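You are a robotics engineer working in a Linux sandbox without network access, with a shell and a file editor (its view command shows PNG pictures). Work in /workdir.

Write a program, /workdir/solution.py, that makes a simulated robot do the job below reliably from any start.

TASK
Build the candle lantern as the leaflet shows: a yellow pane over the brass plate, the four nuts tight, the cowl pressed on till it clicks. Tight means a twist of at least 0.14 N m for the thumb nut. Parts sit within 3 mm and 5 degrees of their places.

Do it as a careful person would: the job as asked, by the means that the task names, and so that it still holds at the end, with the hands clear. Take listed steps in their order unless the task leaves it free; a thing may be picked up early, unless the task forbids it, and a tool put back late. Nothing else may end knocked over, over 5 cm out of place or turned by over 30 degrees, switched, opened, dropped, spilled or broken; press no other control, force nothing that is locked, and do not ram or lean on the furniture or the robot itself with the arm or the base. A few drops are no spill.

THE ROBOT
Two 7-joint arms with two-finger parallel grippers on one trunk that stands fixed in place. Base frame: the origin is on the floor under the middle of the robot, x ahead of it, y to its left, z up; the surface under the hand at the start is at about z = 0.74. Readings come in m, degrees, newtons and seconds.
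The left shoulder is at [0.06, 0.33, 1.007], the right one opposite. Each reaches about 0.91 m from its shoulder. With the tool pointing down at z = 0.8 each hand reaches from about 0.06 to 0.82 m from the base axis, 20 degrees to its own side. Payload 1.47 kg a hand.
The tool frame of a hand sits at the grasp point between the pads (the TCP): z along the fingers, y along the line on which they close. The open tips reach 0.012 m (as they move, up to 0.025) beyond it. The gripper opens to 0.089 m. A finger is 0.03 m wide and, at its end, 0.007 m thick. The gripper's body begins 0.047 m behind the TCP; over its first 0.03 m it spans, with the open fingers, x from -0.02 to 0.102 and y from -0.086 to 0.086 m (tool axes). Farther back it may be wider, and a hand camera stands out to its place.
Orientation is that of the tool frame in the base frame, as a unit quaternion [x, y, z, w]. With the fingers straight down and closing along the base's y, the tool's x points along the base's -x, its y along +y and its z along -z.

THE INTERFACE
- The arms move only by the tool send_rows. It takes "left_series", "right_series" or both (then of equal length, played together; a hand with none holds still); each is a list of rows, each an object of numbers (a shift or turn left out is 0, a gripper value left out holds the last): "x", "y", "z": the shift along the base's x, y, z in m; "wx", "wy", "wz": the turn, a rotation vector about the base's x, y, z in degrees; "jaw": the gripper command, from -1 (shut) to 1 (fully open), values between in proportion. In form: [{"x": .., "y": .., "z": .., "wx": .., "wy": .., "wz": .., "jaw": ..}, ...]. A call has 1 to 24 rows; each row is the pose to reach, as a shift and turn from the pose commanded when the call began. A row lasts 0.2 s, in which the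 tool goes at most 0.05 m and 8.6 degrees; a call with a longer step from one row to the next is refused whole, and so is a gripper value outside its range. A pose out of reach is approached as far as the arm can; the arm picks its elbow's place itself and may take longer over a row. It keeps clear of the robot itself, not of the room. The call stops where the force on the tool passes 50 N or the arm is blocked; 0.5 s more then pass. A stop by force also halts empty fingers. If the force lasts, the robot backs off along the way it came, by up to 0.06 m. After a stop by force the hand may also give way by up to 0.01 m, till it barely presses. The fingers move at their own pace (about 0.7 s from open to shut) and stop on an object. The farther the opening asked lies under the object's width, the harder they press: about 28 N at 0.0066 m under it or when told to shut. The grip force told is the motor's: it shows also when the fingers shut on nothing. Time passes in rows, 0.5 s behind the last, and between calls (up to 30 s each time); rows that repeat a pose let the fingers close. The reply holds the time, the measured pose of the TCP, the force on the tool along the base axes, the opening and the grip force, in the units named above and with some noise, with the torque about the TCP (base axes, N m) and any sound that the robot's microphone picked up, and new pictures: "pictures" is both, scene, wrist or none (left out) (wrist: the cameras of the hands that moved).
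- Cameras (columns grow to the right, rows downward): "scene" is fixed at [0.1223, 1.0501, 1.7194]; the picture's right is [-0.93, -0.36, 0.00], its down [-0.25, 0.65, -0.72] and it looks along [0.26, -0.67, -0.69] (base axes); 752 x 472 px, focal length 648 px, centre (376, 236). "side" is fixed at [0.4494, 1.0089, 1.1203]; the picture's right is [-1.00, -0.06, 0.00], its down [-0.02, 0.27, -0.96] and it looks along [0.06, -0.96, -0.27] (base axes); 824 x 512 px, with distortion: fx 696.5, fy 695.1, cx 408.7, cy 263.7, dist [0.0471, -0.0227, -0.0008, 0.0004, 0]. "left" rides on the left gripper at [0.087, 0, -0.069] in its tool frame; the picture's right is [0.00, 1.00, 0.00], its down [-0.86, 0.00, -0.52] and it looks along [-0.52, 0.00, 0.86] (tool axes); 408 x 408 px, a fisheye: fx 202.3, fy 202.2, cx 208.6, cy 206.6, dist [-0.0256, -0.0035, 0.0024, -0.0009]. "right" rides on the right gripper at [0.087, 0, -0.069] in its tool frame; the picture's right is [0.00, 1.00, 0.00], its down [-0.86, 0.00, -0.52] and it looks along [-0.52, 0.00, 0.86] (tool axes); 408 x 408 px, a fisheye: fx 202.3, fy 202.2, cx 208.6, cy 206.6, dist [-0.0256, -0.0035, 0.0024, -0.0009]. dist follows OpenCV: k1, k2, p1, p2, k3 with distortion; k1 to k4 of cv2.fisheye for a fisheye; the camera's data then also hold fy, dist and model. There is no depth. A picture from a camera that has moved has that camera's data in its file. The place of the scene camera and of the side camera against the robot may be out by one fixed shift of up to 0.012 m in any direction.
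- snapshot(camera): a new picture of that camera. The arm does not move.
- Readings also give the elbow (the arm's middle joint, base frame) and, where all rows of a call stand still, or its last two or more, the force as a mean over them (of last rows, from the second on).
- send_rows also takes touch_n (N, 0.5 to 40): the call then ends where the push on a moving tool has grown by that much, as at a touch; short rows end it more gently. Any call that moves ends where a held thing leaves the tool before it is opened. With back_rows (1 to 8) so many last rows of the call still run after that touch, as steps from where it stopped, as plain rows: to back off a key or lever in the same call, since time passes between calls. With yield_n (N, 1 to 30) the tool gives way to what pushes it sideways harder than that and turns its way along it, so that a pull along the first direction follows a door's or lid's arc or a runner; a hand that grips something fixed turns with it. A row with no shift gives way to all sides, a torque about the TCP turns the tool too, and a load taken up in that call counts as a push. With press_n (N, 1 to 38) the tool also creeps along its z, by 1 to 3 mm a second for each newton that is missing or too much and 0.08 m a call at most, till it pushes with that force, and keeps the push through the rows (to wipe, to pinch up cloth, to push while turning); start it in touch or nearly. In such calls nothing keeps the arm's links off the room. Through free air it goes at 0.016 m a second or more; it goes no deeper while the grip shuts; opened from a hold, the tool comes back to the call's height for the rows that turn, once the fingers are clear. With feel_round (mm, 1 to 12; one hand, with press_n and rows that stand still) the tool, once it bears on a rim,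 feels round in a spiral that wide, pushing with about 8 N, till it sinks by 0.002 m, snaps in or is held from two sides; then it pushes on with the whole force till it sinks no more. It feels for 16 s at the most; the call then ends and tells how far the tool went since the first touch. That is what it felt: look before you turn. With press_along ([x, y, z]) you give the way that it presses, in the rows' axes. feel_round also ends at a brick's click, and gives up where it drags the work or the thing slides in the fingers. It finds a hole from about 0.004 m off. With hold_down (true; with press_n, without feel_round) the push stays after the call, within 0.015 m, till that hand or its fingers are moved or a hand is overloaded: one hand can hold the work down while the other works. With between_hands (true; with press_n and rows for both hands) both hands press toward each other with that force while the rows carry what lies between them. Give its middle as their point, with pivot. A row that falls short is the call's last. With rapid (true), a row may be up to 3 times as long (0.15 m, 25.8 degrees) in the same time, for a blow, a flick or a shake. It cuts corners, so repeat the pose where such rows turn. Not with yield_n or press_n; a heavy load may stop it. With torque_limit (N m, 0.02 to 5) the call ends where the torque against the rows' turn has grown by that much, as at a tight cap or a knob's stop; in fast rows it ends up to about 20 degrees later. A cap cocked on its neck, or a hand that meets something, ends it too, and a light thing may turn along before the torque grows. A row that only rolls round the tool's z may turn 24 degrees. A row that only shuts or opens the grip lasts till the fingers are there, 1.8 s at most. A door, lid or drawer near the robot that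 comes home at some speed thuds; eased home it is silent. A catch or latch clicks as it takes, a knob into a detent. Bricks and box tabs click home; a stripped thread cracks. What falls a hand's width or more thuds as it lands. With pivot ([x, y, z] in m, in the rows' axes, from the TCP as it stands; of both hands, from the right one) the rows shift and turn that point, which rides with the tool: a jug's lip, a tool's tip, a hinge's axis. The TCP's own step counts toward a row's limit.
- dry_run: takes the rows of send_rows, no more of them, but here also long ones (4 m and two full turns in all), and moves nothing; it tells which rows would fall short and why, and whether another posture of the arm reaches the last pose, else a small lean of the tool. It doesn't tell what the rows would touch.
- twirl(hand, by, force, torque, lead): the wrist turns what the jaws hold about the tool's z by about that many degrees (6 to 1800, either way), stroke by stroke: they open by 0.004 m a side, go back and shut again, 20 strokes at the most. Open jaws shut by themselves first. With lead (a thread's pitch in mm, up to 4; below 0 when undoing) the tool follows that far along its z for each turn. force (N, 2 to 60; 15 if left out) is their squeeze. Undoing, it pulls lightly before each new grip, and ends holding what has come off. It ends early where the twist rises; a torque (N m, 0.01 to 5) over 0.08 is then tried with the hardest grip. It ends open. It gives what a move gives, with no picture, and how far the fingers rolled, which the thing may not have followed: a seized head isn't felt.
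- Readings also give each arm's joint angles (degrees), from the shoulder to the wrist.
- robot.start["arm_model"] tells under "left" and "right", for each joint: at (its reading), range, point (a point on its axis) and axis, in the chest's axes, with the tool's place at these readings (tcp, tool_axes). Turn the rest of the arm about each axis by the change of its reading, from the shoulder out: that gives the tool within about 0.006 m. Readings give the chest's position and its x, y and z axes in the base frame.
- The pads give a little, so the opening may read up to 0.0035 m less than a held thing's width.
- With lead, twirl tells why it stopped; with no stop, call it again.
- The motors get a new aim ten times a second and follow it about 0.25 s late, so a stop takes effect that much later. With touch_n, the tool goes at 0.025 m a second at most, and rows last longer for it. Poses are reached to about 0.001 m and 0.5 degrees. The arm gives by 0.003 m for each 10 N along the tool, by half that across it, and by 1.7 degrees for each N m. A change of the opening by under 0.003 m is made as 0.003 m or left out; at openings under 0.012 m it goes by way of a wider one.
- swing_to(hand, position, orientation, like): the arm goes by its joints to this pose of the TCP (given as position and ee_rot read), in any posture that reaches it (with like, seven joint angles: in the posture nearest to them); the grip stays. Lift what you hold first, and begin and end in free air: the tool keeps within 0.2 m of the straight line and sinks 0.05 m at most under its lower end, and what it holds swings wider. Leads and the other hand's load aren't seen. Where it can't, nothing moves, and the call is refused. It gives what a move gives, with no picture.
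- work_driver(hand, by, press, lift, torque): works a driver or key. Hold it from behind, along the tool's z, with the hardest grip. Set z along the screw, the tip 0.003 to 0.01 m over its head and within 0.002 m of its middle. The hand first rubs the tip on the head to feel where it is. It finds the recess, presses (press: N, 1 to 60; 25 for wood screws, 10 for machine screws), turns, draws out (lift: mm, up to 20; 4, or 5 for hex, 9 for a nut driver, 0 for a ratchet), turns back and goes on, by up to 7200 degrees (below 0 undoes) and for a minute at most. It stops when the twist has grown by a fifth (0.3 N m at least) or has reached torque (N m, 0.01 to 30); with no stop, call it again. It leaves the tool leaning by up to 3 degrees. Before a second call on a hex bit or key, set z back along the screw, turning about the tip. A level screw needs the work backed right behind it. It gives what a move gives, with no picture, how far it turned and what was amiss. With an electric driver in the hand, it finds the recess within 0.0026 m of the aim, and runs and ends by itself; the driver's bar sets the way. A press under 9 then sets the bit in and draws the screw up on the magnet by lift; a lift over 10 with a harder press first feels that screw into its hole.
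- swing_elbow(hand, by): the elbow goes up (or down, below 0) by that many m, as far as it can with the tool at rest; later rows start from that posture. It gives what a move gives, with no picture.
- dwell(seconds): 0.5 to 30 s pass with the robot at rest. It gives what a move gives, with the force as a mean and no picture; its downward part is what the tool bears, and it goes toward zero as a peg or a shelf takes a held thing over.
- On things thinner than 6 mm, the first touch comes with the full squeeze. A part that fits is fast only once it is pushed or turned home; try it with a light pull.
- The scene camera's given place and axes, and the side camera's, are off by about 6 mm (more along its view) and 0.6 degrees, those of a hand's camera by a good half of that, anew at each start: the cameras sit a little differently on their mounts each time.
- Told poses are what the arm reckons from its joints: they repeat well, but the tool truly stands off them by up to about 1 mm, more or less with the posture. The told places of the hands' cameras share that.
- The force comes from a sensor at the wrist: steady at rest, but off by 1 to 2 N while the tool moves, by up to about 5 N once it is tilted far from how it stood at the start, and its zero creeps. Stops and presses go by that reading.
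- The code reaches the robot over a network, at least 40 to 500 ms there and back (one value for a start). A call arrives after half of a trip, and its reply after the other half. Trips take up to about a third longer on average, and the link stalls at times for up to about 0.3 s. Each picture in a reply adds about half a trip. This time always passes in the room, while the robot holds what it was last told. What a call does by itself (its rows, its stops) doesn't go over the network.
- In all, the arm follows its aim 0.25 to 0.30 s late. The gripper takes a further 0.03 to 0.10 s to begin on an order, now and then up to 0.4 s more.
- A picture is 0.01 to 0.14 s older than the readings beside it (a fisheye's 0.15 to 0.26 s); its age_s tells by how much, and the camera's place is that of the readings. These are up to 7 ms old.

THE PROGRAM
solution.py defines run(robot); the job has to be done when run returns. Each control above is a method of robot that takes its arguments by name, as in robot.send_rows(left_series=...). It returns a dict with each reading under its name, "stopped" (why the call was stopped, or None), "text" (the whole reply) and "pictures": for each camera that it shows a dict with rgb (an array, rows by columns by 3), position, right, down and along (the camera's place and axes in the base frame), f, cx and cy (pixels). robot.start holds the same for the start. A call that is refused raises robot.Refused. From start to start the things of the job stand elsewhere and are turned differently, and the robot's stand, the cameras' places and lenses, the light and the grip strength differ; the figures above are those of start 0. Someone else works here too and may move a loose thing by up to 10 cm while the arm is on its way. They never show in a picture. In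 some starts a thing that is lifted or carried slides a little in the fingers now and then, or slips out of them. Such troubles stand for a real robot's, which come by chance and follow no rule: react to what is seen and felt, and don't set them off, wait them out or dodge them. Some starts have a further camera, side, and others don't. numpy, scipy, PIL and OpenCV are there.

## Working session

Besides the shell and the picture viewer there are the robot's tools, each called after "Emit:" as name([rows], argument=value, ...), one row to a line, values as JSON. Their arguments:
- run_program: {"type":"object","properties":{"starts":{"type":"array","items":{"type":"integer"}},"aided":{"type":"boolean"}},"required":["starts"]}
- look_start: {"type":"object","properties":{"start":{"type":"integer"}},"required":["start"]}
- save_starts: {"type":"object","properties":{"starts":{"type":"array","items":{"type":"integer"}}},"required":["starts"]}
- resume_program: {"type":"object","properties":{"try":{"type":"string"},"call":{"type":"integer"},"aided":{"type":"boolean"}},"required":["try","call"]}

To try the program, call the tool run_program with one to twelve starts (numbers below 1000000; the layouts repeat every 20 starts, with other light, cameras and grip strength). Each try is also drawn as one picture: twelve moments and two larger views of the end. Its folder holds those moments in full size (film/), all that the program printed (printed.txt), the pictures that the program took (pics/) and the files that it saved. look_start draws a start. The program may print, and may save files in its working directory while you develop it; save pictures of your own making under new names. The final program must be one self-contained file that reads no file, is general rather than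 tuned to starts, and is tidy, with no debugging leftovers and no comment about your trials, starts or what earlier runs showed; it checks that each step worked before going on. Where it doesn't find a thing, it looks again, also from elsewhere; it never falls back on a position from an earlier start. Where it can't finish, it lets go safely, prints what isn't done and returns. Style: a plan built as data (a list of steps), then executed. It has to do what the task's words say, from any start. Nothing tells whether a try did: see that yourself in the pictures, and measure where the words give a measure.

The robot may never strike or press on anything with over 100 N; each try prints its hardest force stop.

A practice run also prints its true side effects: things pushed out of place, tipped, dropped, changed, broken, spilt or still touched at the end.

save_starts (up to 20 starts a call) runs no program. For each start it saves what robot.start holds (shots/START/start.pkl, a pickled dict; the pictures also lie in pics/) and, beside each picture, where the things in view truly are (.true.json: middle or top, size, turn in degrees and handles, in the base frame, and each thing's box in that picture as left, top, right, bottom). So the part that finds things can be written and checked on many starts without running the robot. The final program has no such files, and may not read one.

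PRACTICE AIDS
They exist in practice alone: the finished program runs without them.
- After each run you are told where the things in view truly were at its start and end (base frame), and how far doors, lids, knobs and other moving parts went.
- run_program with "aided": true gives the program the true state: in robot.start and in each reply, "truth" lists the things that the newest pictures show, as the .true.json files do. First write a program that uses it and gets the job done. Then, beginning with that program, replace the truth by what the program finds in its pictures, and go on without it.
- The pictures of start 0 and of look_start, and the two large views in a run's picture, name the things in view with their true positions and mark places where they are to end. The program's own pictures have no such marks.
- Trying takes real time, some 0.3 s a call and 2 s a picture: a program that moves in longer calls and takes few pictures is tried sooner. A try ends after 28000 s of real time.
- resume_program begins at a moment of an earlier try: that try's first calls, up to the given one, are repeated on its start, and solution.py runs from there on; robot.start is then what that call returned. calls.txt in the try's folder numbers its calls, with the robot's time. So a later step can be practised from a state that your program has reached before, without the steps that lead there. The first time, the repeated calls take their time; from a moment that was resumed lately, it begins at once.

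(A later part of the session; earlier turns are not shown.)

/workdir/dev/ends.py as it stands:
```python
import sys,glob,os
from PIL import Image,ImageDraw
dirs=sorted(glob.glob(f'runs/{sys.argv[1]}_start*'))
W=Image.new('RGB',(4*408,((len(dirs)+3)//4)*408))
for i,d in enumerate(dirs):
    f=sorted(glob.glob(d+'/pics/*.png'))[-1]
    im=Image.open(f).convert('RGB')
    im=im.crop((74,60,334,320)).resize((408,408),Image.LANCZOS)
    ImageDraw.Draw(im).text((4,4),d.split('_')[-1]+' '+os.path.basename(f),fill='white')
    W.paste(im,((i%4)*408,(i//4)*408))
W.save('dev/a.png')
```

View /workdir/dev/a.png

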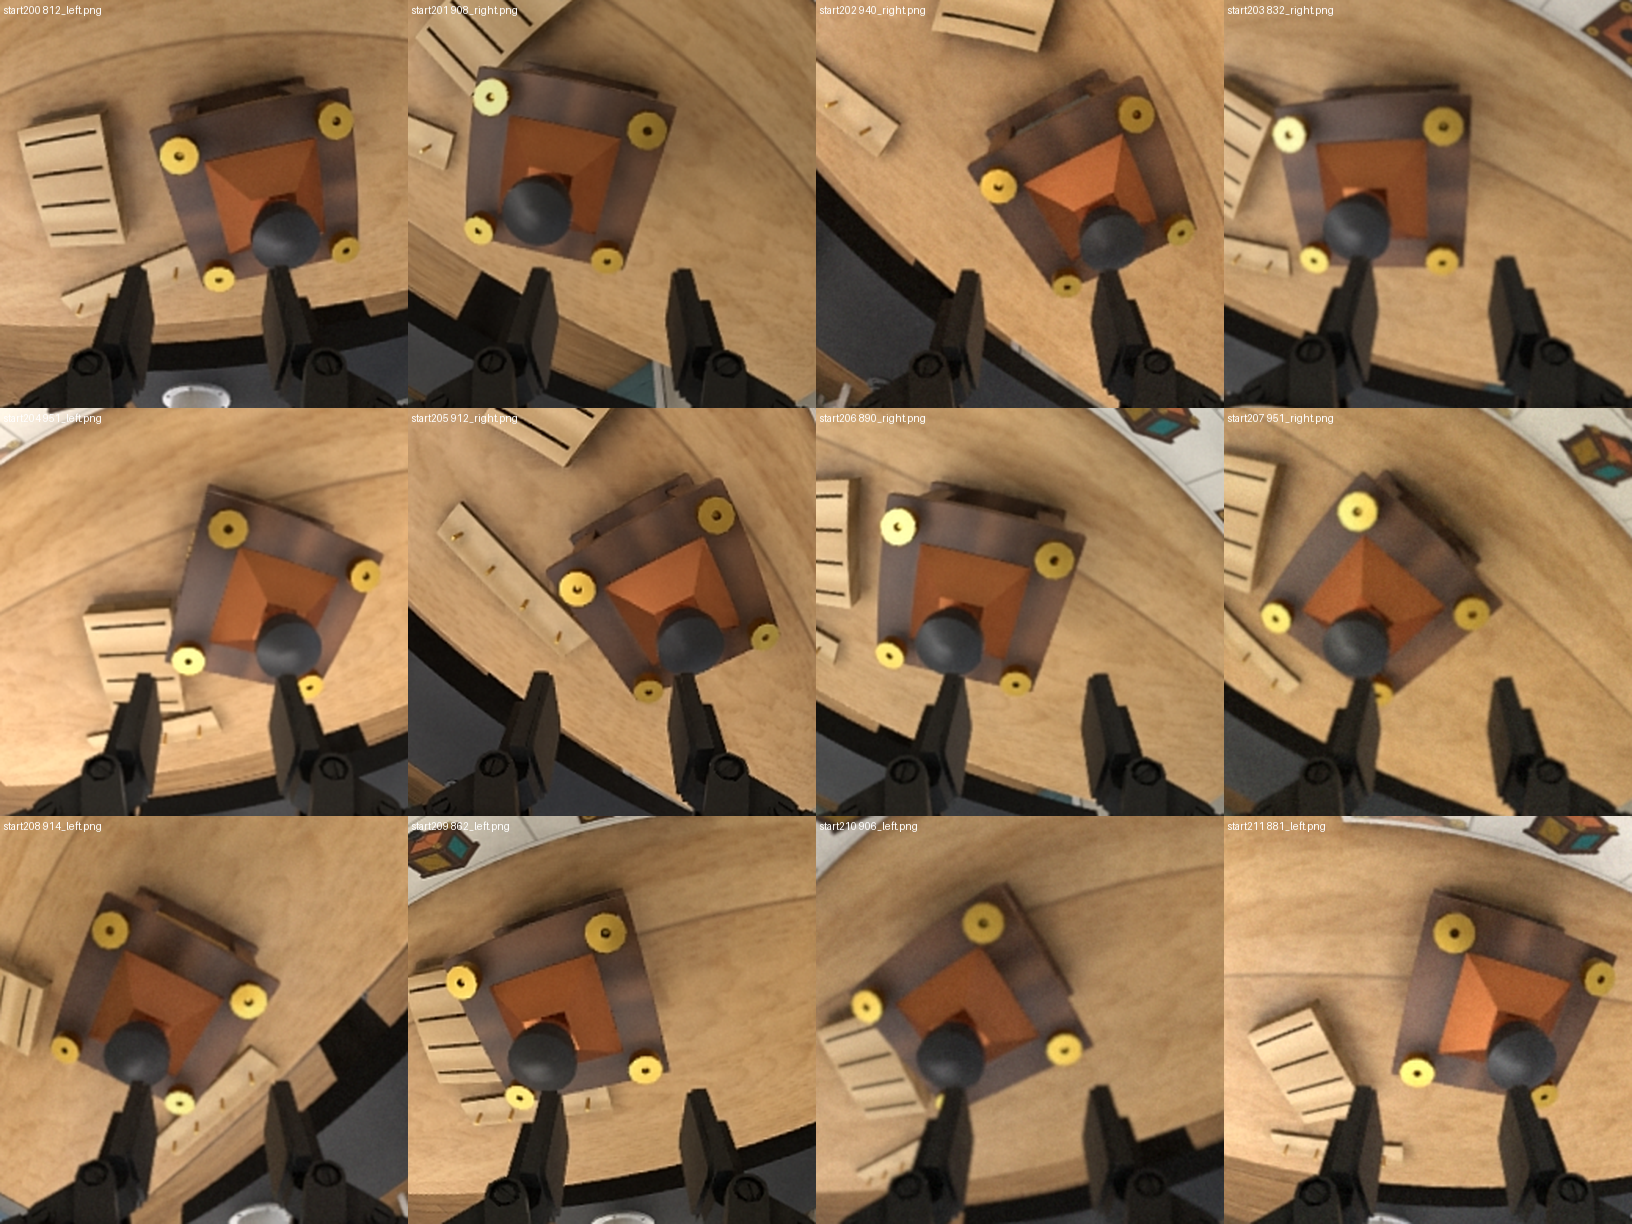

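Emit:
run_program(starts=[212,213,214,215,216,217,218,219,221,224,235,247])

```text
start 212: the program ran to its end; ended at 1651 s after 756 calls; force stops 0; side effects: none; picture: runs/031_start212/film.png
truly, at the start (base frame, m): lantern base middle [0.395, 0.12, 0.802], turned -47.0 degrees; candle dish middle [0.553, 0.172, 0.748], turned 25.0 degrees; stub candle middle [0.252, 0.229, 0.762], turned -121.0 degrees; grooved post middle [0.3, 0.453, 0.795], turned -98.0 degrees; yellow pane middle [0.405, 0.312, 0.791], turned -83.0 degrees; grooved post middle [0.293, 0.403, 0.795], turned 82.0 degrees; teal pane middle [0.44, 0.316, 0.791], turned -83.0 degrees; grooved post middle [0.286, 0.354, 0.795], turned -8.0 degrees; yellow pane middle [0.51, 0.324, 0.791], turned -83.0 degrees; grooved post middle [0.279, 0.304, 0.795], turned -98.0 degrees; teal pane middle [0.475, 0.32, 0.791], turned -83.0 degrees; top frame middle [0.437, -0.123, 0.745], turned 86.0 degrees; copper hood middle [0.458, -0.334, 0.765], turned 97.0 degrees; thumb nut middle [0.542, -0.32, 0.747], turned 66.0 degrees; thumb nut middle [0.604, -0.186, 0.747], turned 164.0 degrees; thumb nut middle [0.293, -0.346, 0.747], turned 176.0 degrees
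truly, at the end (base frame, m): lantern base middle [0.399, 0.115, 0.802], turned -52.0 degrees; candle dish middle [0.398, 0.114, 0.761], turned 4.0 degrees; stub candle middle [0.398, 0.114, 0.779], turned -83.0 degrees; grooved post middle [0.391, 0.05, 0.798], turned 38.0 degrees; yellow pane middle [0.363, 0.086, 0.799], turned -52.0 degrees; grooved post middle [0.335, 0.123, 0.798], turned -52.0 degrees; teal pane middle [0.427, 0.077, 0.799], turned 38.0 degrees; grooved post middle [0.408, 0.179, 0.798], turned -142.0 degrees; yellow pane middle [0.436, 0.142, 0.799], turned -52.0 degrees; grooved post middle [0.464, 0.106, 0.798], turned 128.0 degrees; teal pane middle [0.371, 0.152, 0.799], turned 37.0 degrees; top frame middle [0.399, 0.116, 0.848], turned 128.0 degrees; copper hood middle [0.398, 0.116, 0.871], turned 128.0 degrees; thumb nut middle [0.391, 0.05, 0.86], turned 71.0 degrees; thumb nut middle [0.334, 0.123, 0.86], turned -178.0 degrees; thumb nut middle [0.464, 0.107, 0.86], turned -178.0 degrees

start 213: the program ran to its end; ended at 1642 s after 847 calls; force stops 0; side effects: none; picture: runs/031_start213/film.png
truly, at the start (base frame, m): lantern base middle [0.487, 0.073, 0.802], turned -126.0 degrees; candle dish middle [0.325, 0.147, 0.748], turned 14.0 degrees; stub candle middle [0.33, -0.228, 0.762], turned 6.0 degrees; grooved post middle [0.347, 0.45, 0.795], turned -57.0 degrees; yellow pane middle [0.506, 0.259, 0.791], turned -78.0 degrees; grooved post middle [0.374, 0.408, 0.795], turned 123.0 degrees; teal pane middle [0.54, 0.266, 0.791], turned -78.0 degrees; grooved post middle [0.402, 0.366, 0.795], turned 33.0 degrees; yellow pane middle [0.608, 0.28, 0.791], turned -78.0 degrees; grooved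 post middle [0.429, 0.324, 0.795], turned -57.0 degrees; teal pane middle [0.574, 0.273, 0.791], turned -78.0 degrees; top frame middle [0.395, -0.348, 0.745], turned 83.0 degrees; copper hood middle [0.628, -0.248, 0.765], turned -151.0 degrees; thumb nut middle [0.305, -0.118, 0.747], turned 15.0 degrees; thumb nut middle [0.429, -0.15, 0.747], turned 112.0 degrees; thumb nut middle [0.25, 0.114, 0.747], turned -98.0 degrees
truly, at the end (base frame, m): lantern base middle [0.489, 0.067, 0.802], turned -128.0 degrees; candle dish middle [0.489, 0.067, 0.761], turned 7.0 degrees; stub candle middle [0.489, 0.067, 0.779], turned 29.0 degrees; grooved post middle [0.554, 0.075, 0.798], turned 142.0 degrees; yellow pane middle [0.453, 0.095, 0.799], turned 52.0 degrees; grooved post middle [0.481, 0.132, 0.798], turned -128.0 degrees; teal pane middle [0.461, 0.03, 0.799], turned -38.0 degrees; grooved post middle [0.498, 0.002, 0.798], turned 52.0 degrees; yellow pane middle [0.526, 0.038, 0.799], turned 52.0 degrees; grooved post middle [0.424, 0.059, 0.798], turned -38.0 degrees; teal pane middle [0.518, 0.103, 0.799], turned -38.0 degrees; top frame middle [0.489, 0.067, 0.848], turned 142.0 degrees; copper hood middle [0.489, 0.067, 0.871], turned -128.0 degrees; thumb nut middle [0.425, 0.059, 0.86], turned -2.0 degrees; thumb nut middle [0.481, 0.132, 0.86], turned 105.0 degrees; thumb nut middle [0.554, 0.075, 0.86], turned -158.0 degrees
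Trouble in step 'nut 1 onto its rod': the nut is not where it was.

start 214: the program ran to its end; ended at 1633 s after 827 calls; force stops 0; side effects: none; picture: runs/031_start214/film.png
truly, at the start (base frame, m): lantern base middle [0.564, -0.039, 0.802], turned -92.0 degrees; candle dish middle [0.396, 0.042, 0.748], turned -162.0 degrees; stub candle middle [0.314, -0.379, 0.762], turned -117.0 degrees; grooved post middle [0.239, 0.343, 0.795], turned -79.0 degrees; yellow pane middle [0.473, 0.228, 0.791], turned -128.0 degrees; grooved post middle [0.249, 0.294, 0.795], turned 101.0 degrees; teal pane middle [0.501, 0.206, 0.791], turned -128.0 degrees; grooved post middle [0.258, 0.245, 0.795], turned 11.0 degrees; yellow pane middle [0.556, 0.163, 0.791], turned -128.0 degrees; grooved post middle [0.268, 0.196, 0.795], turned -79.0 degrees; teal pane middle [0.528, 0.185, 0.791], turned -128.0 degrees; top frame middle [0.36, -0.12, 0.745], turned -91.0 degrees; copper hood middle [0.472, -0.303, 0.765], turned 19.0 degrees; thumb nut middle [0.238, -0.416, 0.747], turned -95.0 degrees; thumb nut middle [0.235, -0.053, 0.747], turned -9.0 degrees; thumb nut middle [0.396, 0.137, 0.747], turned 27.0 degrees
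truly, at the end (base frame, m): lantern base middle [0.555, -0.018, 0.802], turned -95.0 degrees; candle dish middle [0.555, -0.018, 0.761], turned 164.0 degrees; stub candle middle [0.555, -0.018, 0.779], turned -118.0 degrees; grooved post middle [0.605, 0.024, 0.798], turned 175.0 degrees; yellow pane middle [0.51, -0.014, 0.799], turned 85.0 degrees; grooved post middle [0.598, -0.067, 0.798], turned 85.0 degrees; teal pane middle [0.559, 0.028, 0.799], turned 176.0 degrees; grooved post middle [0.506, -0.06, 0.798], turned -5.0 degrees; yellow pane middle [0.602, -0.022, 0.799], turned 86.0 degrees; grooved post middle [0.513, 0.032, 0.798], turned -95.0 degrees; teal pane middle [0.552, -0.063, 0.799], turned 175.0 degrees; top frame middle [0.555, -0.017, 0.848], turned -95.0 degrees; copper hood middle [0.554, -0.018, 0.871], turned 86.0 degrees; thumb nut middle [0.605, 0.025, 0.86], turned -74.0 degrees; thumb nut middle [0.598, -0.067, 0.86], turned -76.0 degrees; thumb nut middle [0.506, -0.06, 0.86], turned -41.0 degrees
Trouble in step 'the candle into the dish': the candle is not where it was.

start 215: the program ran to its end; ended at 1584 s after 781 calls; force stops 0; side effects: none; picture: runs/031_start215/film.png
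truly, at the start (base frame, m): lantern base middle [0.523, 0.221, 0.802], turned -24.0 degrees; candle dish middle [0.289, 0.219, 0.748], turned 163.0 degrees; stub candle middle [0.444, 0.101, 0.762], turned -91.0 degrees; grooved post middle [0.265, 0.473, 0.795], turned -81.0 degrees; yellow pane middle [0.459, 0.411, 0.791], turned -105.0 degrees; grooved post middle [0.273, 0.423, 0.795], turned 99.0 degrees; teal pane middle [0.493, 0.402, 0.791], turned -105.0 degrees; grooved post middle [0.281, 0.374, 0.795], turned 9.0 degrees; yellow pane middle [0.561, 0.384, 0.791], turned -105.0 degrees; grooved post middle [0.289, 0.325, 0.795], turned -81.0 degrees; teal pane middle [0.527, 0.393, 0.791], turned -105.0 degrees; top frame middle [0.43, -0.013, 0.745], turned -172.0 degrees; copper hood middle [0.329, -0.205, 0.765], turned -5.0 degrees; thumb nut middle [0.581, -0.088, 0.747], turned -168.0 degrees; thumb nut middle [0.292, -0.048, 0.747], turned -177.0 degrees; thumb nut middle [0.246, -0.244, 0.747], turned 150.0 degrees
truly, at the end (base frame, m): lantern base middle [0.53, 0.216, 0.802], turned -27.0 degrees; candle dish middle [0.529, 0.215, 0.761], turned -133.0 degrees; stub candle middle [0.529, 0.215, 0.779], turned -27.0 degrees; grooved post middle [0.593, 0.237, 0.798], turned 153.0 degrees; yellow pane middle [0.551, 0.257, 0.799], turned 153.0 degrees; grooved post middle [0.468, 0.196, 0.798], turned -26.0 degrees; teal pane middle [0.489, 0.237, 0.799], turned -117.0 degrees; grooved post middle [0.51, 0.278, 0.798], turned -118.0 degrees; yellow pane middle [0.509, 0.175, 0.799], turned 153.0 degrees; grooved post middle [0.551, 0.154, 0.798], turned 63.0 degrees; teal pane middle [0.571, 0.195, 0.799], turned -117.0 degrees;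 top frame middle [0.531, 0.216, 0.848], turned -117.0 degrees; copper hood middle [0.53, 0.217, 0.871], turned 63.0 degrees; thumb nut middle [0.469, 0.196, 0.86], turned -154.0 degrees; thumb nut middle [0.51, 0.278, 0.86], turned -114.0 degrees; thumb nut middle [0.551, 0.154, 0.86], turned 99.0 degrees

start 216: the program ran to its end; ended at 1652 s after 882 calls; force stops 0; side effects: none; picture: runs/031_start216/film.png
truly, at the start (base frame, m): lantern base middle [0.414, 0.007, 0.802], turned -106.0 degrees; candle dish middle [0.561, 0.133, 0.748], turned 154.0 degrees; stub candle middle [0.474, -0.315, 0.762], turned 107.0 degrees; grooved post middle [0.329, 0.361, 0.795], turned -76.0 degrees; yellow pane middle [0.448, 0.246, 0.791], turned -72.0 degrees; grooved post middle [0.341, 0.313, 0.795], turned 104.0 degrees; teal pane middle [0.482, 0.256, 0.791], turned -72.0 degrees; grooved post middle [0.353, 0.264, 0.795], turned 14.0 degrees; yellow pane middle [0.548, 0.278, 0.791], turned -72.0 degrees; grooved post middle [0.365, 0.216, 0.795], turned -76.0 degrees; teal pane middle [0.515, 0.267, 0.791], turned -72.0 degrees; top frame middle [0.613, -0.17, 0.745], turned 54.0 degrees; copper hood middle [0.376, -0.413, 0.765], turned -93.0 degrees; thumb nut middle [0.55, -0.291, 0.747], turned -24.0 degrees; thumb nut middle [0.607, -0.309, 0.747], turned -23.0 degrees; thumb nut middle [0.4, -0.189, 0.747], turned 97.0 degrees
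truly, at the end (base frame, m): lantern base middle [0.418, 0.001, 0.802], turned -109.0 degrees; candle dish middle [0.417, 0.001, 0.761], turned -165.0 degrees; stub candle middle [0.417, 0.001, 0.779], turned 179.0 degrees; grooved post middle [0.477, 0.029, 0.798], turned 161.0 degrees; yellow pane middle [0.374, 0.015, 0.799], turned -109.0 degrees; grooved post middle [0.447, -0.057, 0.798], turned 71.0 degrees; teal pane middle [0.433, 0.044, 0.799], turned -19.0 degrees; grooved post middle [0.359, -0.028, 0.798], turned -19.0 degrees; yellow pane middle [0.461, -0.014, 0.799], turned -109.0 degrees; grooved post middle [0.389, 0.06, 0.798], turned -111.0 degrees; teal pane middle [0.402, -0.043, 0.799], turned -19.0 degrees; top frame middle [0.418, 0.001, 0.848], turned 71.0 degrees; copper hood middle [0.417, 0.002, 0.871], turned -19.0 degrees; thumb nut middle [0.359, -0.027, 0.86], turned -46.0 degrees; thumb nut middle [0.446, -0.057, 0.86], turned -44.0 degrees; thumb nut middle [0.389, 0.06, 0.86], turned 82.0 degrees
Trouble in step 'yellow pane 2 into its grooves': the yellow pane does not go in.

start 217: the program ran to its end; ended at 1437 s after 741 calls; force stops 0; side effects: none; picture: runs/031_start217/film.png
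truly, at the start (base frame, m): lantern base middle [0.362, 0.24, 0.802], turned -71.0 degrees; candle dish middle [0.344, 0.106, 0.748], turned 38.0 degrees; stub candle middle [0.403, -0.024, 0.762], turned 94.0 degrees; grooved post middle [0.376, 0.536, 0.795], turned -84.0 degrees; yellow pane middle [0.473, 0.44, 0.791], turned -120.0 degrees; grooved post middle [0.381, 0.486, 0.795], turned 96.0 degrees; teal pane middle [0.503, 0.423, 0.791], turned -120.0 degrees; grooved post middle [0.387, 0.437, 0.795], turned 6.0 degrees; yellow pane middle [0.564, 0.388, 0.791], turned -120.0 degrees; grooved post middle [0.392, 0.387, 0.795], turned -84.0 degrees; teal pane middle [0.533, 0.405, 0.791], turned -120.0 degrees; top frame middle [0.562, 0.008, 0.745], turned 171.0 degrees; copper hood middle [0.568, 0.238, 0.765], turned -83.0 degrees; thumb nut middle [0.348, -0.165, 0.747], turned -96.0 degrees; thumb nut middle [0.381, -0.084, 0.747], turned 161.0 degrees; thumb nut middle [0.454, 0.065, 0.747], turned -70.0 degrees
truly, at the end (base frame, m): lantern base middle [0.364, 0.235, 0.802], turned -72.0 degrees; candle dish middle [0.363, 0.234, 0.761], turned 116.0 degrees; stub candle middle [0.363, 0.234, 0.779], turned 52.0 degrees; grooved post middle [0.421, 0.206, 0.798], turned 107.0 degrees; yellow pane middle [0.408, 0.249, 0.799], turned 108.0 degrees; grooved post middle [0.306, 0.265, 0.798], turned -73.0 degrees; teal pane middle [0.349, 0.28, 0.799], turned -162.0 degrees; grooved post middle [0.334, 0.177, 0.798], turned 18.0 degrees; yellow pane middle [0.319, 0.221, 0.799], turned 108.0 degrees; grooved post middle [0.393, 0.293, 0.798], turned -162.0 degrees; teal pane middle [0.377, 0.191, 0.799], turned -162.0 degrees; top frame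 middle [0.364, 0.235, 0.848], turned -163.0 degrees; copper hood middle [0.363, 0.235, 0.871], turned -73.0 degrees; thumb nut middle [0.306, 0.265, 0.86], turned -78.0 degrees; thumb nut middle [0.334, 0.178, 0.86], turned 143.0 degrees; thumb nut middle [0.393, 0.293, 0.86], turned -57.0 degrees

start 218: the program ran to its end; ended at 2198 s after 1070 calls; force stops 0; side effects: none; picture: runs/031_start218/film.png
truly, at the start (base frame, m): lantern base middle [0.4, 0.136, 0.802], turned -17.0 degrees; candle dish middle [0.412, -0.06, 0.748], turned 176.0 degrees; stub candle middle [0.677, 0.178, 0.762], turned -150.0 degrees; grooved post middle [0.336, 0.406, 0.795], turned -75.0 degrees; yellow pane middle [0.439, 0.369, 0.791], turned -93.0 degrees; grooved post middle [0.35, 0.358, 0.795], turned 105.0 degrees; teal pane middle [0.474, 0.367, 0.791], turned -93.0 degrees; grooved post middle [0.363, 0.31, 0.795], turned 15.0 degrees; yellow pane middle [0.543, 0.363, 0.791], turned -93.0 degrees; grooved post middle [0.376, 0.261, 0.795], turned -75.0 degrees; teal pane middle [0.509, 0.365, 0.791], turned -93.0 degrees; top frame middle [0.561, -0.064, 0.745], turned -13.0 degrees; copper hood middle [0.755, -0.239, 0.765], turned 101.0 degrees; thumb nut middle [0.412, -0.171, 0.747], turned -78.0 degrees; thumb nut middle [0.601, 0.192, 0.747], turned 163.0 degrees; thumb nut middle [0.514, 0.093, 0.747], turned -34.0 degrees
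truly, at the end (base frame, m): lantern base middle [0.409, 0.135, 0.802], turned -20.0 degrees; candle dish middle [0.409, 0.135, 0.761], turned -174.0 degrees; stub candle middle [0.408, 0.135, 0.779], turned -116.0 degrees; grooved post middle [0.382, 0.194, 0.798], turned -109.0 degrees; yellow pane middle [0.425, 0.179, 0.799], turned 160.0 degrees; grooved post middle [0.468, 0.162, 0.798], turned 159.0 degrees; teal pane middle [0.452, 0.118, 0.799], turned 69.0 degrees; grooved post middle [0.435, 0.076, 0.798], turned 70.0 degrees; yellow pane middle [0.392, 0.091, 0.799], turned 159.0 degrees; grooved post middle [0.35, 0.108, 0.798], turned -22.0 degrees; teal pane middle [0.365, 0.151, 0.799], turned 70.0 degrees; top frame middle [0.409, 0.135, 0.848], turned -20.0 degrees; copper hood middle [0.408, 0.135, 0.871], turned 160.0 degrees; thumb nut middle [0.468, 0.162, 0.86], turned -75.0 degrees; thumb nut middle [0.382, 0.194, 0.86], turned 52.0 degrees; thumb nut middle [0.436, 0.076, 0.86], turned -90.0 degrees
Trouble in step 'nut 2 onto its rod': the nut is not where it was.
Trouble in step 'nut 2 onto its rod': the nut is not where it was.
Trouble in step 'nut 2 tight': the nut is not between the fingers.

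start 219: the program ran to its end; ended at 1643 s after 864 calls; force stops 0; side effects: none; picture: runs/031_start219/film.png
truly, at the start (base frame, m): lantern base middle [0.35, 0.043, 0.802], turned 2.0 degrees; candle dish middle [0.347, 0.195, 0.748], turned -11.0 degrees; stub candle middle [0.476, -0.179, 0.762], turned 57.0 degrees; grooved post middle [0.323, 0.47, 0.795], turned -75.0 degrees; yellow pane middle [0.466, 0.316, 0.791], turned -125.0 degrees; grooved post middle [0.336, 0.422, 0.795], turned 105.0 degrees; teal pane middle [0.495, 0.296, 0.791], turned -125.0 degrees; grooved post middle [0.348, 0.373, 0.795], turned 15.0 degrees; yellow pane middle [0.552, 0.255, 0.791], turned -125.0 degrees; grooved post middle [0.361, 0.325, 0.795], turned -75.0 degrees; teal pane middle [0.523, 0.276, 0.791], turned -125.0 degrees; top frame middle [0.572, 0.01, 0.745], turned -74.0 degrees; copper hood middle [0.445, -0.353, 0.765], turned -166.0 degrees; thumb nut middle [0.323, -0.225, 0.747], turned -39.0 degrees; thumb nut middle [0.355, -0.169, 0.747], turned -61.0 degrees; thumb nut middle [0.398, -0.089, 0.747], turned -41.0 degrees
truly, at the end (base frame, m): lantern base middle [0.35, 0.042, 0.802], turned -8.0 degrees; candle dish middle [0.35, 0.042, 0.761], turned -48.0 degrees; stub candle middle [0.35, 0.042, 0.779], turned 110.0 degrees; grooved post middle [0.402, 0.081, 0.798], turned 173.0 degrees; yellow pane middle [0.344, -0.004, 0.799], turned 172.0 degrees; grooved post middle [0.389, -0.01, 0.798], turned 82.0 degrees; teal pane middle [0.396, 0.035, 0.799], turned 82.0 degrees; grooved post middle [0.298, 0.002, 0.798], turned -8.0 degrees; yellow pane middle [0.356, 0.088, 0.799], turned 172.0 degrees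; grooved post middle [0.31, 0.094, 0.798], turned -97.0 degrees; teal pane middle [0.304, 0.048, 0.799], turned 82.0 degrees; top frame middle [0.349, 0.042, 0.848], turned -7.0 degrees; copper hood middle [0.349, 0.042, 0.871], turned -96.0 degrees; thumb nut middle [0.31, 0.094, 0.86], turned -47.0 degrees; thumb nut middle [0.298, 0.003, 0.86], turned -71.0 degrees; thumb nut middle [0.389, -0.009, 0.86], turned -50.0 degrees
Trouble in step 'nut 1 onto its rod': the nut is not where it was.

start 221: the program ran to its end; ended at 1664 s after 865 calls; force stops 0; side effects: none; picture: runs/031_start221/film.png
truly, at the start (base frame, m): lantern base middle [0.718, 0.059, 0.802], turned -64.0 degrees; candle dish middle [0.495, 0.025, 0.748], turned 112.0 degrees; stub candle middle [0.672, -0.319, 0.762], turned -106.0 degrees; grooved post middle [0.472, 0.363, 0.795], turned -79.0 degrees; yellow pane middle [0.604, 0.236, 0.791], turned -103.0 degrees; grooved post middle [0.482, 0.314, 0.795], turned 101.0 degrees; teal pane middle [0.638, 0.227, 0.791], turned -103.0 degrees; grooved post middle [0.492, 0.265, 0.795], turned 11.0 degrees; yellow pane middle [0.706, 0.211, 0.791], turned -103.0 degrees; grooved post middle [0.502, 0.216, 0.795], turned -79.0 degrees; teal pane middle [0.672, 0.219, 0.791], turned -103.0 degrees; top frame middle [0.665, -0.138, 0.745], turned -67.0 degrees; copper hood middle [0.487, -0.335, 0.765], turned -110.0 degrees; thumb nut middle [0.474, -0.204, 0.747], turned -60.0 degrees; thumb nut middle [0.534, -0.122, 0.747], turned 23.0 degrees; thumb nut middle [0.428, 0.153, 0.747], turned -54.0 degrees
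truly, at the end (base frame, m): lantern base middle [0.6, 0.091, 0.802], turned -66.0 degrees; candle dish middle [0.6, 0.09, 0.761], turned 17.0 degrees; stub candle middle [0.601, 0.09, 0.779], turned -82.0 degrees; grooved post middle [0.539, 0.114, 0.798], turned -66.0 degrees; yellow pane middle [0.643, 0.109, 0.799], turned 114.0 degrees; grooved post middle [0.661, 0.067, 0.798], turned 114.0 degrees; teal pane middle [0.581, 0.133, 0.799], turned -157.0 degrees; grooved post middle [0.576, 0.029, 0.798], turned 24.0 degrees; yellow pane middle [0.557, 0.072, 0.799], turned 113.0 degrees; grooved post middle [0.624, 0.151, 0.798], turned -157.0 degrees; teal pane middle [0.619, 0.048, 0.799], turned -156.0 degrees; top frame middle [0.6, 0.09, 0.848], turned 24.0 degrees; copper hood middle [0.601, 0.09, 0.871], turned -65.0 degrees; thumb nut middle [0.539, 0.114, 0.86], turned -57.0 degrees; thumb nut middle [0.661, 0.067, 0.86], turned 18.0 degrees; thumb nut middle [0.576, 0.03, 0.86], turned -153.0 degrees
Trouble in step 'the hood into the frame': the hood is not where it was.

start 224: the program ran to its end; ended at 2177 s after 1073 calls; force stops 0; side effects: none; picture: runs/031_start224/film.png
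truly, at the start (base frame, m): lantern base middle [0.688, 0.046, 0.802], turned 143.0 degrees; candle dish middle [0.362, 0.12, 0.748], turned -169.0 degrees; stub candle middle [0.453, 0.102, 0.762], turned -23.0 degrees; grooved post middle [0.429, 0.365, 0.795], turned -90.0 degrees; yellow pane middle [0.502, 0.258, 0.791], turned -107.0 degrees; grooved post middle [0.429, 0.315, 0.795], turned 90.0 degrees; teal pane middle [0.536, 0.248, 0.791], turned -107.0 degrees; grooved post middle [0.429, 0.265, 0.795], turned 0.0 degrees; yellow pane middle [0.603, 0.227, 0.791], turned -107.0 degrees; grooved post middle [0.429, 0.215, 0.795], turned -90.0 degrees; teal pane middle [0.569, 0.237, 0.791], turned -107.0 degrees; top frame middle [0.571, -0.132, 0.745], turned -100.0 degrees; copper hood middle [0.507, -0.395, 0.765], turned -89.0 degrees; thumb nut middle [0.388, -0.012, 0.747], turned -54.0 degrees; thumb nut middle [0.758, -0.272, 0.747], turned 152.0 degrees; thumb nut middle [0.486, -0.022, 0.747], turned 97.0 degrees
truly, at the end (base frame, m): lantern base middle [0.606, 0.086, 0.802], turned 139.0 degrees; candle dish middle [0.606, 0.085, 0.761], turned 150.0 degrees; stub candle middle [0.606, 0.085, 0.779], turned -4.0 degrees; grooved post middle [0.672, 0.09, 0.798], turned 139.0 degrees; yellow pane middle [0.637, 0.121, 0.799], turned 138.0 degrees; grooved post middle [0.602, 0.151, 0.798], turned -131.0 degrees; teal pane middle [0.572, 0.117, 0.799], turned -131.0 degrees; grooved post middle [0.611, 0.021, 0.798], turned 49.0 degrees; yellow pane middle [0.577, 0.051, 0.799], turned 138.0 degrees; grooved post middle [0.542, 0.082, 0.798], turned -41.0 degrees; teal pane middle [0.641, 0.056, 0.799], turned -131.0 degrees; top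 frame middle [0.606, 0.085, 0.848], turned -41.0 degrees; copper hood middle [0.606, 0.084, 0.871], turned -41.0 degrees; thumb nut middle [0.671, 0.09, 0.86], turned -21.0 degrees; thumb nut middle [0.61, 0.021, 0.86], turned 142.0 degrees; thumb nut middle [0.541, 0.082, 0.86], turned 145.0 degrees
Trouble in step 'the frame over the rods': the frame slipped out of the fingers.
Trouble in step 'the frame over the rods': the frame slipped out of the fingers.
Trouble in step 'the frame over the rods': the frame slipped out of the fingers.
Trouble in step 'nut 1 onto its rod': the nut slipped out of the fingers.

start 235: the program ran to its end; ended at 1663 s after 801 calls; force stops 0; side effects: none; picture: runs/031_start235/film.png
truly, at the start (base frame, m): lantern base middle [0.523, 0.221, 0.802], turned -24.0 degrees; candle dish middle [0.289, 0.219, 0.748], turned 163.0 degrees; stub candle middle [0.444, 0.101, 0.762], turned -91.0 degrees; grooved post middle [0.265, 0.473, 0.795], turned -81.0 degrees; yellow pane middle [0.459, 0.411, 0.791], turned -105.0 degrees; grooved post middle [0.273, 0.423, 0.795], turned 99.0 degrees; teal pane middle [0.493, 0.402, 0.791], turned -105.0 degrees; grooved post middle [0.281, 0.374, 0.795], turned 9.0 degrees; yellow pane middle [0.561, 0.384, 0.791], turned -105.0 degrees; grooved post middle [0.289, 0.325, 0.795], turned -81.0 degrees; teal pane middle [0.527, 0.393, 0.791], turned -105.0 degrees; top frame middle [0.43, -0.013, 0.745], turned -172.0 degrees; copper hood middle [0.329, -0.205, 0.765], turned -5.0 degrees; thumb nut middle [0.581, -0.088, 0.747], turned -168.0 degrees; thumb nut middle [0.292, -0.048, 0.747], turned -177.0 degrees; thumb nut middle [0.246, -0.244, 0.747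], turned 150.0 degrees
truly, at the end (base frame, m): lantern base middle [0.526, 0.218, 0.802], turned -28.0 degrees; candle dish middle [0.525, 0.217, 0.761], turned -176.0 degrees; stub candle middle [0.525, 0.217, 0.779], turned -29.0 degrees; grooved post middle [0.588, 0.236, 0.798], turned 152.0 degrees; yellow pane middle [0.503, 0.177, 0.799], turned 152.0 degrees; grooved post middle [0.463, 0.199, 0.798], turned -28.0 degrees; teal pane middle [0.566, 0.195, 0.799], turned -118.0 degrees; grooved post middle [0.507, 0.28, 0.798], turned -118.0 degrees; yellow pane middle [0.547, 0.258, 0.799], turned 151.0 degrees; grooved post middle [0.544, 0.156, 0.798], turned 62.0 degrees; teal pane middle [0.484, 0.24, 0.799], turned -118.0 degrees; top frame middle [0.525, 0.218, 0.848], turned -118.0 degrees; copper hood middle [0.524, 0.217, 0.871], turned 62.0 degrees; thumb nut middle [0.463, 0.199, 0.86], turned -165.0 degrees; thumb nut middle [0.507, 0.28, 0.86], turned -111.0 degrees; thumb nut middle [0.544, 0.155, 0.86], turned 99.0 degrees
Trouble in step 'the dish into the recess': the dish is not where it was.

start 247: the program ran to its end; ended at 1510 s after 797 calls; force stops 0; side effects: none; picture: runs/031_start247/film.png
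truly, at the start (base frame, m): lantern base middle [0.527, 0.12, 0.802], turned 88.0 degrees; candle dish middle [0.339, -0.022, 0.748], turned 70.0 degrees; stub candle middle [0.286, -0.255, 0.762], turned -165.0 degrees; grooved post middle [0.346, 0.296, 0.795], turned -104.0 degrees; yellow pane middle [0.418, 0.275, 0.791], turned -74.0 degrees; grooved post middle [0.334, 0.247, 0.795], turned 76.0 degrees; teal pane middle [0.452, 0.285, 0.791], turned -74.0 degrees; grooved post middle [0.322, 0.199, 0.795], turned -14.0 degrees; yellow pane middle [0.519, 0.304, 0.791], turned -74.0 degrees; grooved post middle [0.311, 0.15, 0.795], turned -104.0 degrees; teal pane middle [0.486, 0.294, 0.791], turned -74.0 degrees; top frame middle [0.521, -0.185, 0.745], turned -7.0 degrees; copper hood middle [0.593, -0.379, 0.765], turned 154.0 degrees; thumb nut middle [0.305, -0.451, 0.747], turned -127.0 degrees; thumb nut middle [0.464, -0.307, 0.747], turned -144.0 degrees; thumb nut middle [0.645, -0.167, 0.747], turned -109.0 degrees
truly, at the end (base frame, m): lantern base middle [0.529, 0.116, 0.802], turned 85.0 degrees; candle dish middle [0.528, 0.115, 0.761], turned 95.0 degrees; stub candle middle [0.527, 0.115, 0.779], turned -111.0 degrees; grooved post middle [0.579, 0.158, 0.798], turned 175.0 degrees; yellow pane middle [0.575, 0.112, 0.799], turned -95.0 degrees; grooved post middle [0.571, 0.066, 0.798], turned 85.0 degrees; teal pane middle [0.533, 0.162, 0.799], turned -5.0 degrees; grooved post middle [0.479, 0.074, 0.798], turned -5.0 degrees; yellow pane middle [0.483, 0.12, 0.799], turned -96.0 degrees; grooved post middle [0.487, 0.166, 0.798], turned -95.0 degrees; teal pane middle [0.524, 0.07, 0.799], turned -5.0 degrees; top frame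 middle [0.529, 0.116, 0.848], turned -5.0 degrees; copper hood middle [0.53, 0.117, 0.871], turned 175.0 degrees; thumb nut middle [0.487, 0.166, 0.86], turned -72.0 degrees; thumb nut middle [0.479, 0.074, 0.86], turned -150.0 degrees; thumb nut middle [0.579, 0.158, 0.86], turned -89.0 degrees
```

```bash
cd /workdir; python dev/ends.py 031
```

```text
(no output)
```

View /workdir/dev/a.png

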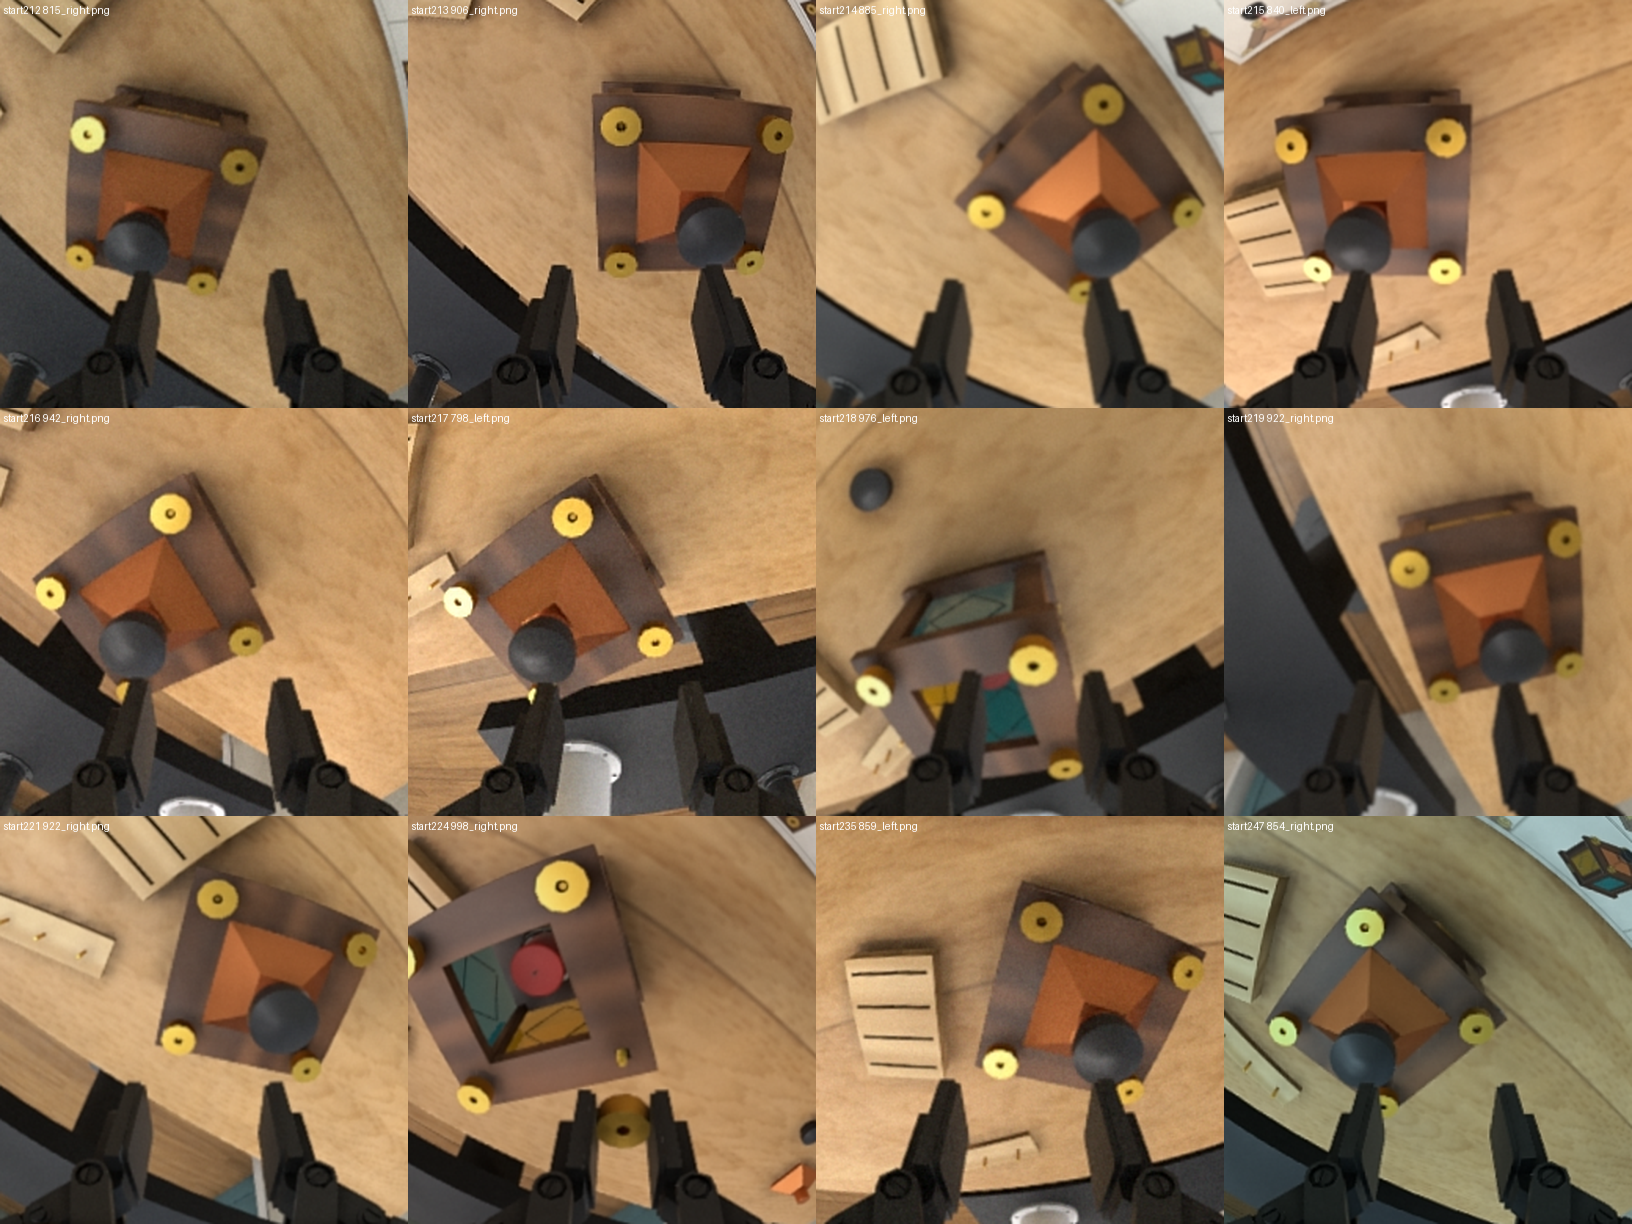

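View /workdir/runs/031_start218/film.png

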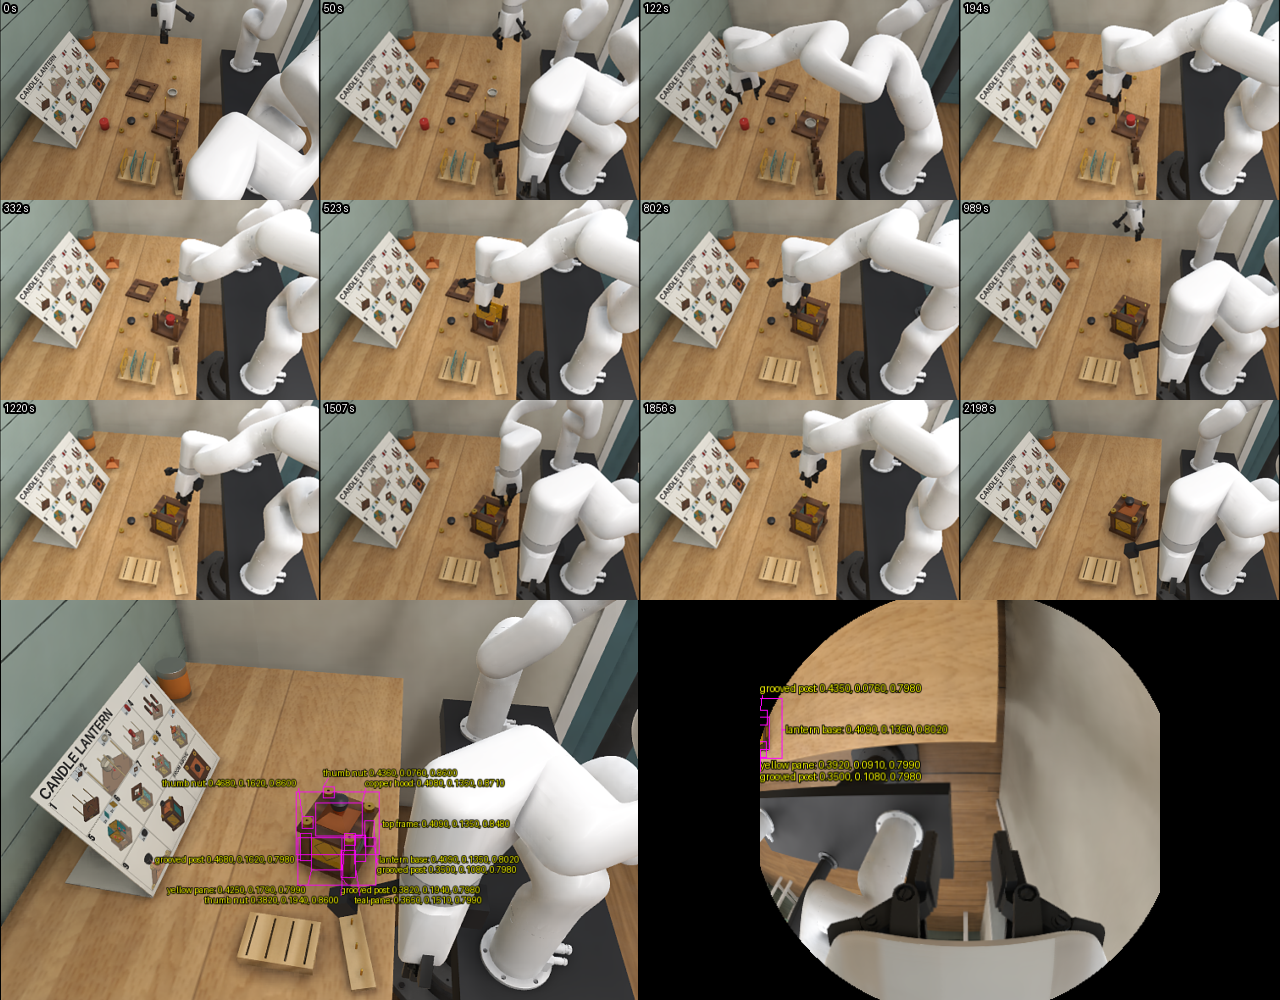

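```bash
cd /workdir; sed -i "s|f=sorted(glob.glob(d+'/pics/\*.png'))\[-1\]|f=sorted(glob.glob(d+'/pics/*.png'),key=lambda p:int(os.path.basename(p).split('_')[0]))[-1]|" dev/ends.py; grep -n "" runs/031_start218/calls.txt | awk '{print $1,$2,$4}' | sed 's/^[0-9]*://' | awk '$2>880 && $2<1700' | awk '{printf "%s:%s%s ", $1, int($2), ($3=="snapshot"?"S":($3=="send_rows"?"":$3))} END{print ""}' | fold -w 220; ls runs/031_start218/pics/*.png | xargs -n1 basename | sort -n | awk -F_ '$1>480' | tr '\n' ' '
```

```text
437:884 438:885 439:888 440:889 441:891 442:896 443:898 444:901 445:902 446:903 447:909 448:910 449:913 450:915 451:917 452:922 453:923 454:926 455:927 456:929 457:930 458:932 459:933 460:935 461:937 462:938 463:940 464:
941 465:943 466:944 467:946 468:947 469:948 470:948S 471:953 472:955swing_elbow 473:957 474:957S 475:960 476:962 477:963S 478:966 479:969 480:971 481:971S 482:975 483:975S 484:978 485:979S 486:985 487:986S 488:989 489:99
2 490:993swing_elbow 491:996 492:996S 493:1000 494:1000S 495:1004 496:1004S 497:1015 498:1015S 499:1019 500:1022 501:1022S 502:1025 503:1028 504:1030 505:1031S 506:1034 507:1034S 508:1038 509:1038S 510:1045 511:1045S 512
:1048 513:1051 514:1053swing_elbow 515:1054 516:1055swing_to 517:1058 518:1059S 519:1062 520:1062S 521:1066 522:1066S 523:1077 524:1078swing_elbow 525:1082 526:1083swing_elbow 527:1085 528:1087swing_to 529:1090 530:1090S
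 531:1092 532:1098 533:1099S 534:1100 535:1102 536:1103 537:1105 538:1107 539:1109 540:1111 541:1114 542:1117 543:1121 544:1123 545:1124 546:1126 547:1128 548:1129 549:1131 550:1134 551:1138 552:1139 553:1142 554:1145 55
5:1153 556:1155 557:1157 558:1158 559:1161 560:1164 561:1164S 562:1167 563:1170 564:1173 565:1174S 566:1177 567:1177S 568:1181 569:1181S 570:1186 571:1190 572:1193 573:1193S 574:1195 575:1200 576:1201S 577:1202 578:1204 
579:1205 580:1207 581:1209 582:1211 583:1211S 584:1213 585:1215 586:1215S 587:1218 588:1219 589:1221 590:1222 591:1223 592:1226 593:1227 594:1228 595:1230 596:1231 597:1232 598:1234 599:1235 600:1236 601:1241 602:1242 60
3:1244 604:1245 605:1245S 606:1249 607:1251 608:1251S 609:1255 610:1255S 611:1258 612:1259S 613:1262 614:1263swing_elbow 615:1263S 616:1270 617:1271swing_elbow 618:1274 619:1276swing_elbow 620:1278 621:1278S 622:1280 623
:1281 624:1281S 625:1284 626:1285 627:1287 628:1289 629:1290 630:1291 631:1292 632:1294 633:1295 634:1295S 635:1298 636:1300 637:1301swing_to 638:1305 639:1307 640:1308S 641:1311 642:1311S 643:1315 644:1315S 645:1325 646
:1325S 647:1328 648:1328S 649:1331 650:1334 651:1337 652:1337S 653:1340 654:1340S 655:1352 656:1353S 657:1354 658:1355 659:1355S 660:1357 661:1359 662:1360 663:1362 664:1363 665:1365 666:1369 667:1372 668:1373 669:1376 6
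70:1379 671:1380 672:1382 673:1384 674:1385 675:1387 676:1390 677:1394 678:1395swing_elbow 679:1398 680:1400 681:1408 682:1411 683:1413 684:1415 685:1418 686:1420 687:1420S 688:1423 689:1424S 690:1427 691:1427S 692:1431 
693:1431S 694:1436 695:1438 696:1438S 697:1440 698:1446 699:1446S 700:1447 701:1449 702:1450 703:1452 704:1454 705:1456 706:1456S 707:1458 708:1460 709:1460S 710:1463 711:1464 712:1466 713:1467 714:1468 715:1472 716:1473
 717:1474 718:1476 719:1476S 720:1481 721:1482swing_elbow 722:1485 723:1487swing_elbow 724:1488 725:1489S 726:1490 727:1492 728:1492S 729:1494 730:1496 731:1497 732:1499 733:1500 734:1502 735:1507 736:1508 737:1511 738:1
512 739:1514 740:1519 741:1521 742:1524 743:1525 744:1527 745:1533 746:1534 747:1537 748:1538 749:1540 750:1546 751:1548 752:1551 753:1552 754:1553 755:1559 756:1561 757:1564 758:1565 759:1567 760:1572 761:1573 762:1576 
763:1578 764:1579 765:1584 766:1586 767:1589 768:1590 769:1592 770:1598 771:1600 772:1603 773:1604 774:1605 775:1607 776:1608 777:1610 778:1612 779:1613 780:1615 781:1616 782:1618 783:1619 784:1621 785:1622 786:1624 787:
1626 788:1627 789:1628 790:1629 791:1630S 792:1635 793:1636swing_elbow 794:1639 795:1642 796:1642S 797:1643 798:1649 799:1649S 800:1651 801:1653 802:1654 803:1656 804:1657 805:1660 806:1661S 807:1663 808:1665 809:1665S 8
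10:1668 811:1671 812:1673 813:1674 814:1675 815:1675S 816:1678 817:1679S 818:1681 819:1682 820:1682S 821:1685 822:1686 823:1688 824:1690 825:1691 826:1692 827:1698 828:1699 
521_left.png 525_right.png 528_right.png 532_right.png 534_right.png 536_right.png 538_right.png 544_right.png 546_right.png 548_right.png 550_right.png 553_right.png 557_right.png 559_right.png 561_right.png 564_right.png 571_right.png 573_right.png 575_right.png 583_left.png 586_left.png 616_right.png 620_right.png 622_right.png 624_right.png 628_left.png 631_left.png 638_left.png 641_left.png 661_left.png 664_left.png 666_left.png 668_left.png 671_left.png 677_right.png 680_right.png 691_right.png 697_right.png 699_right.png 701_right.png 703_right.png 705_right.png 709_right.png 711_right.png 714_right.png 717_right.png 745_left.png 747_left.png 750_left.png 752_left.png 755_left.png 758_left.png 765_left.png 768_left.png 778_left.png 784_right.png 787_right.png 852_right.png 857_left.png 860_left.png 867_left.png 870_left.png 877_left.png 879_left.png 882_left.png 947_left.png 949_left.png 952_left.png 959_left.png 962_left.png 971_left.png 973_left.png 976_left.png 1037_left.png 1042_right.png 1045_right.png 1059_right.png 1063_right.png 1067_right.png 1069_right.png 1072_right.png 1079_right.png 1082_right.png 1091_right.png 1096_left.png 1099_left.png 1106_left.png 1109_left.png 1135_left.png 
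```

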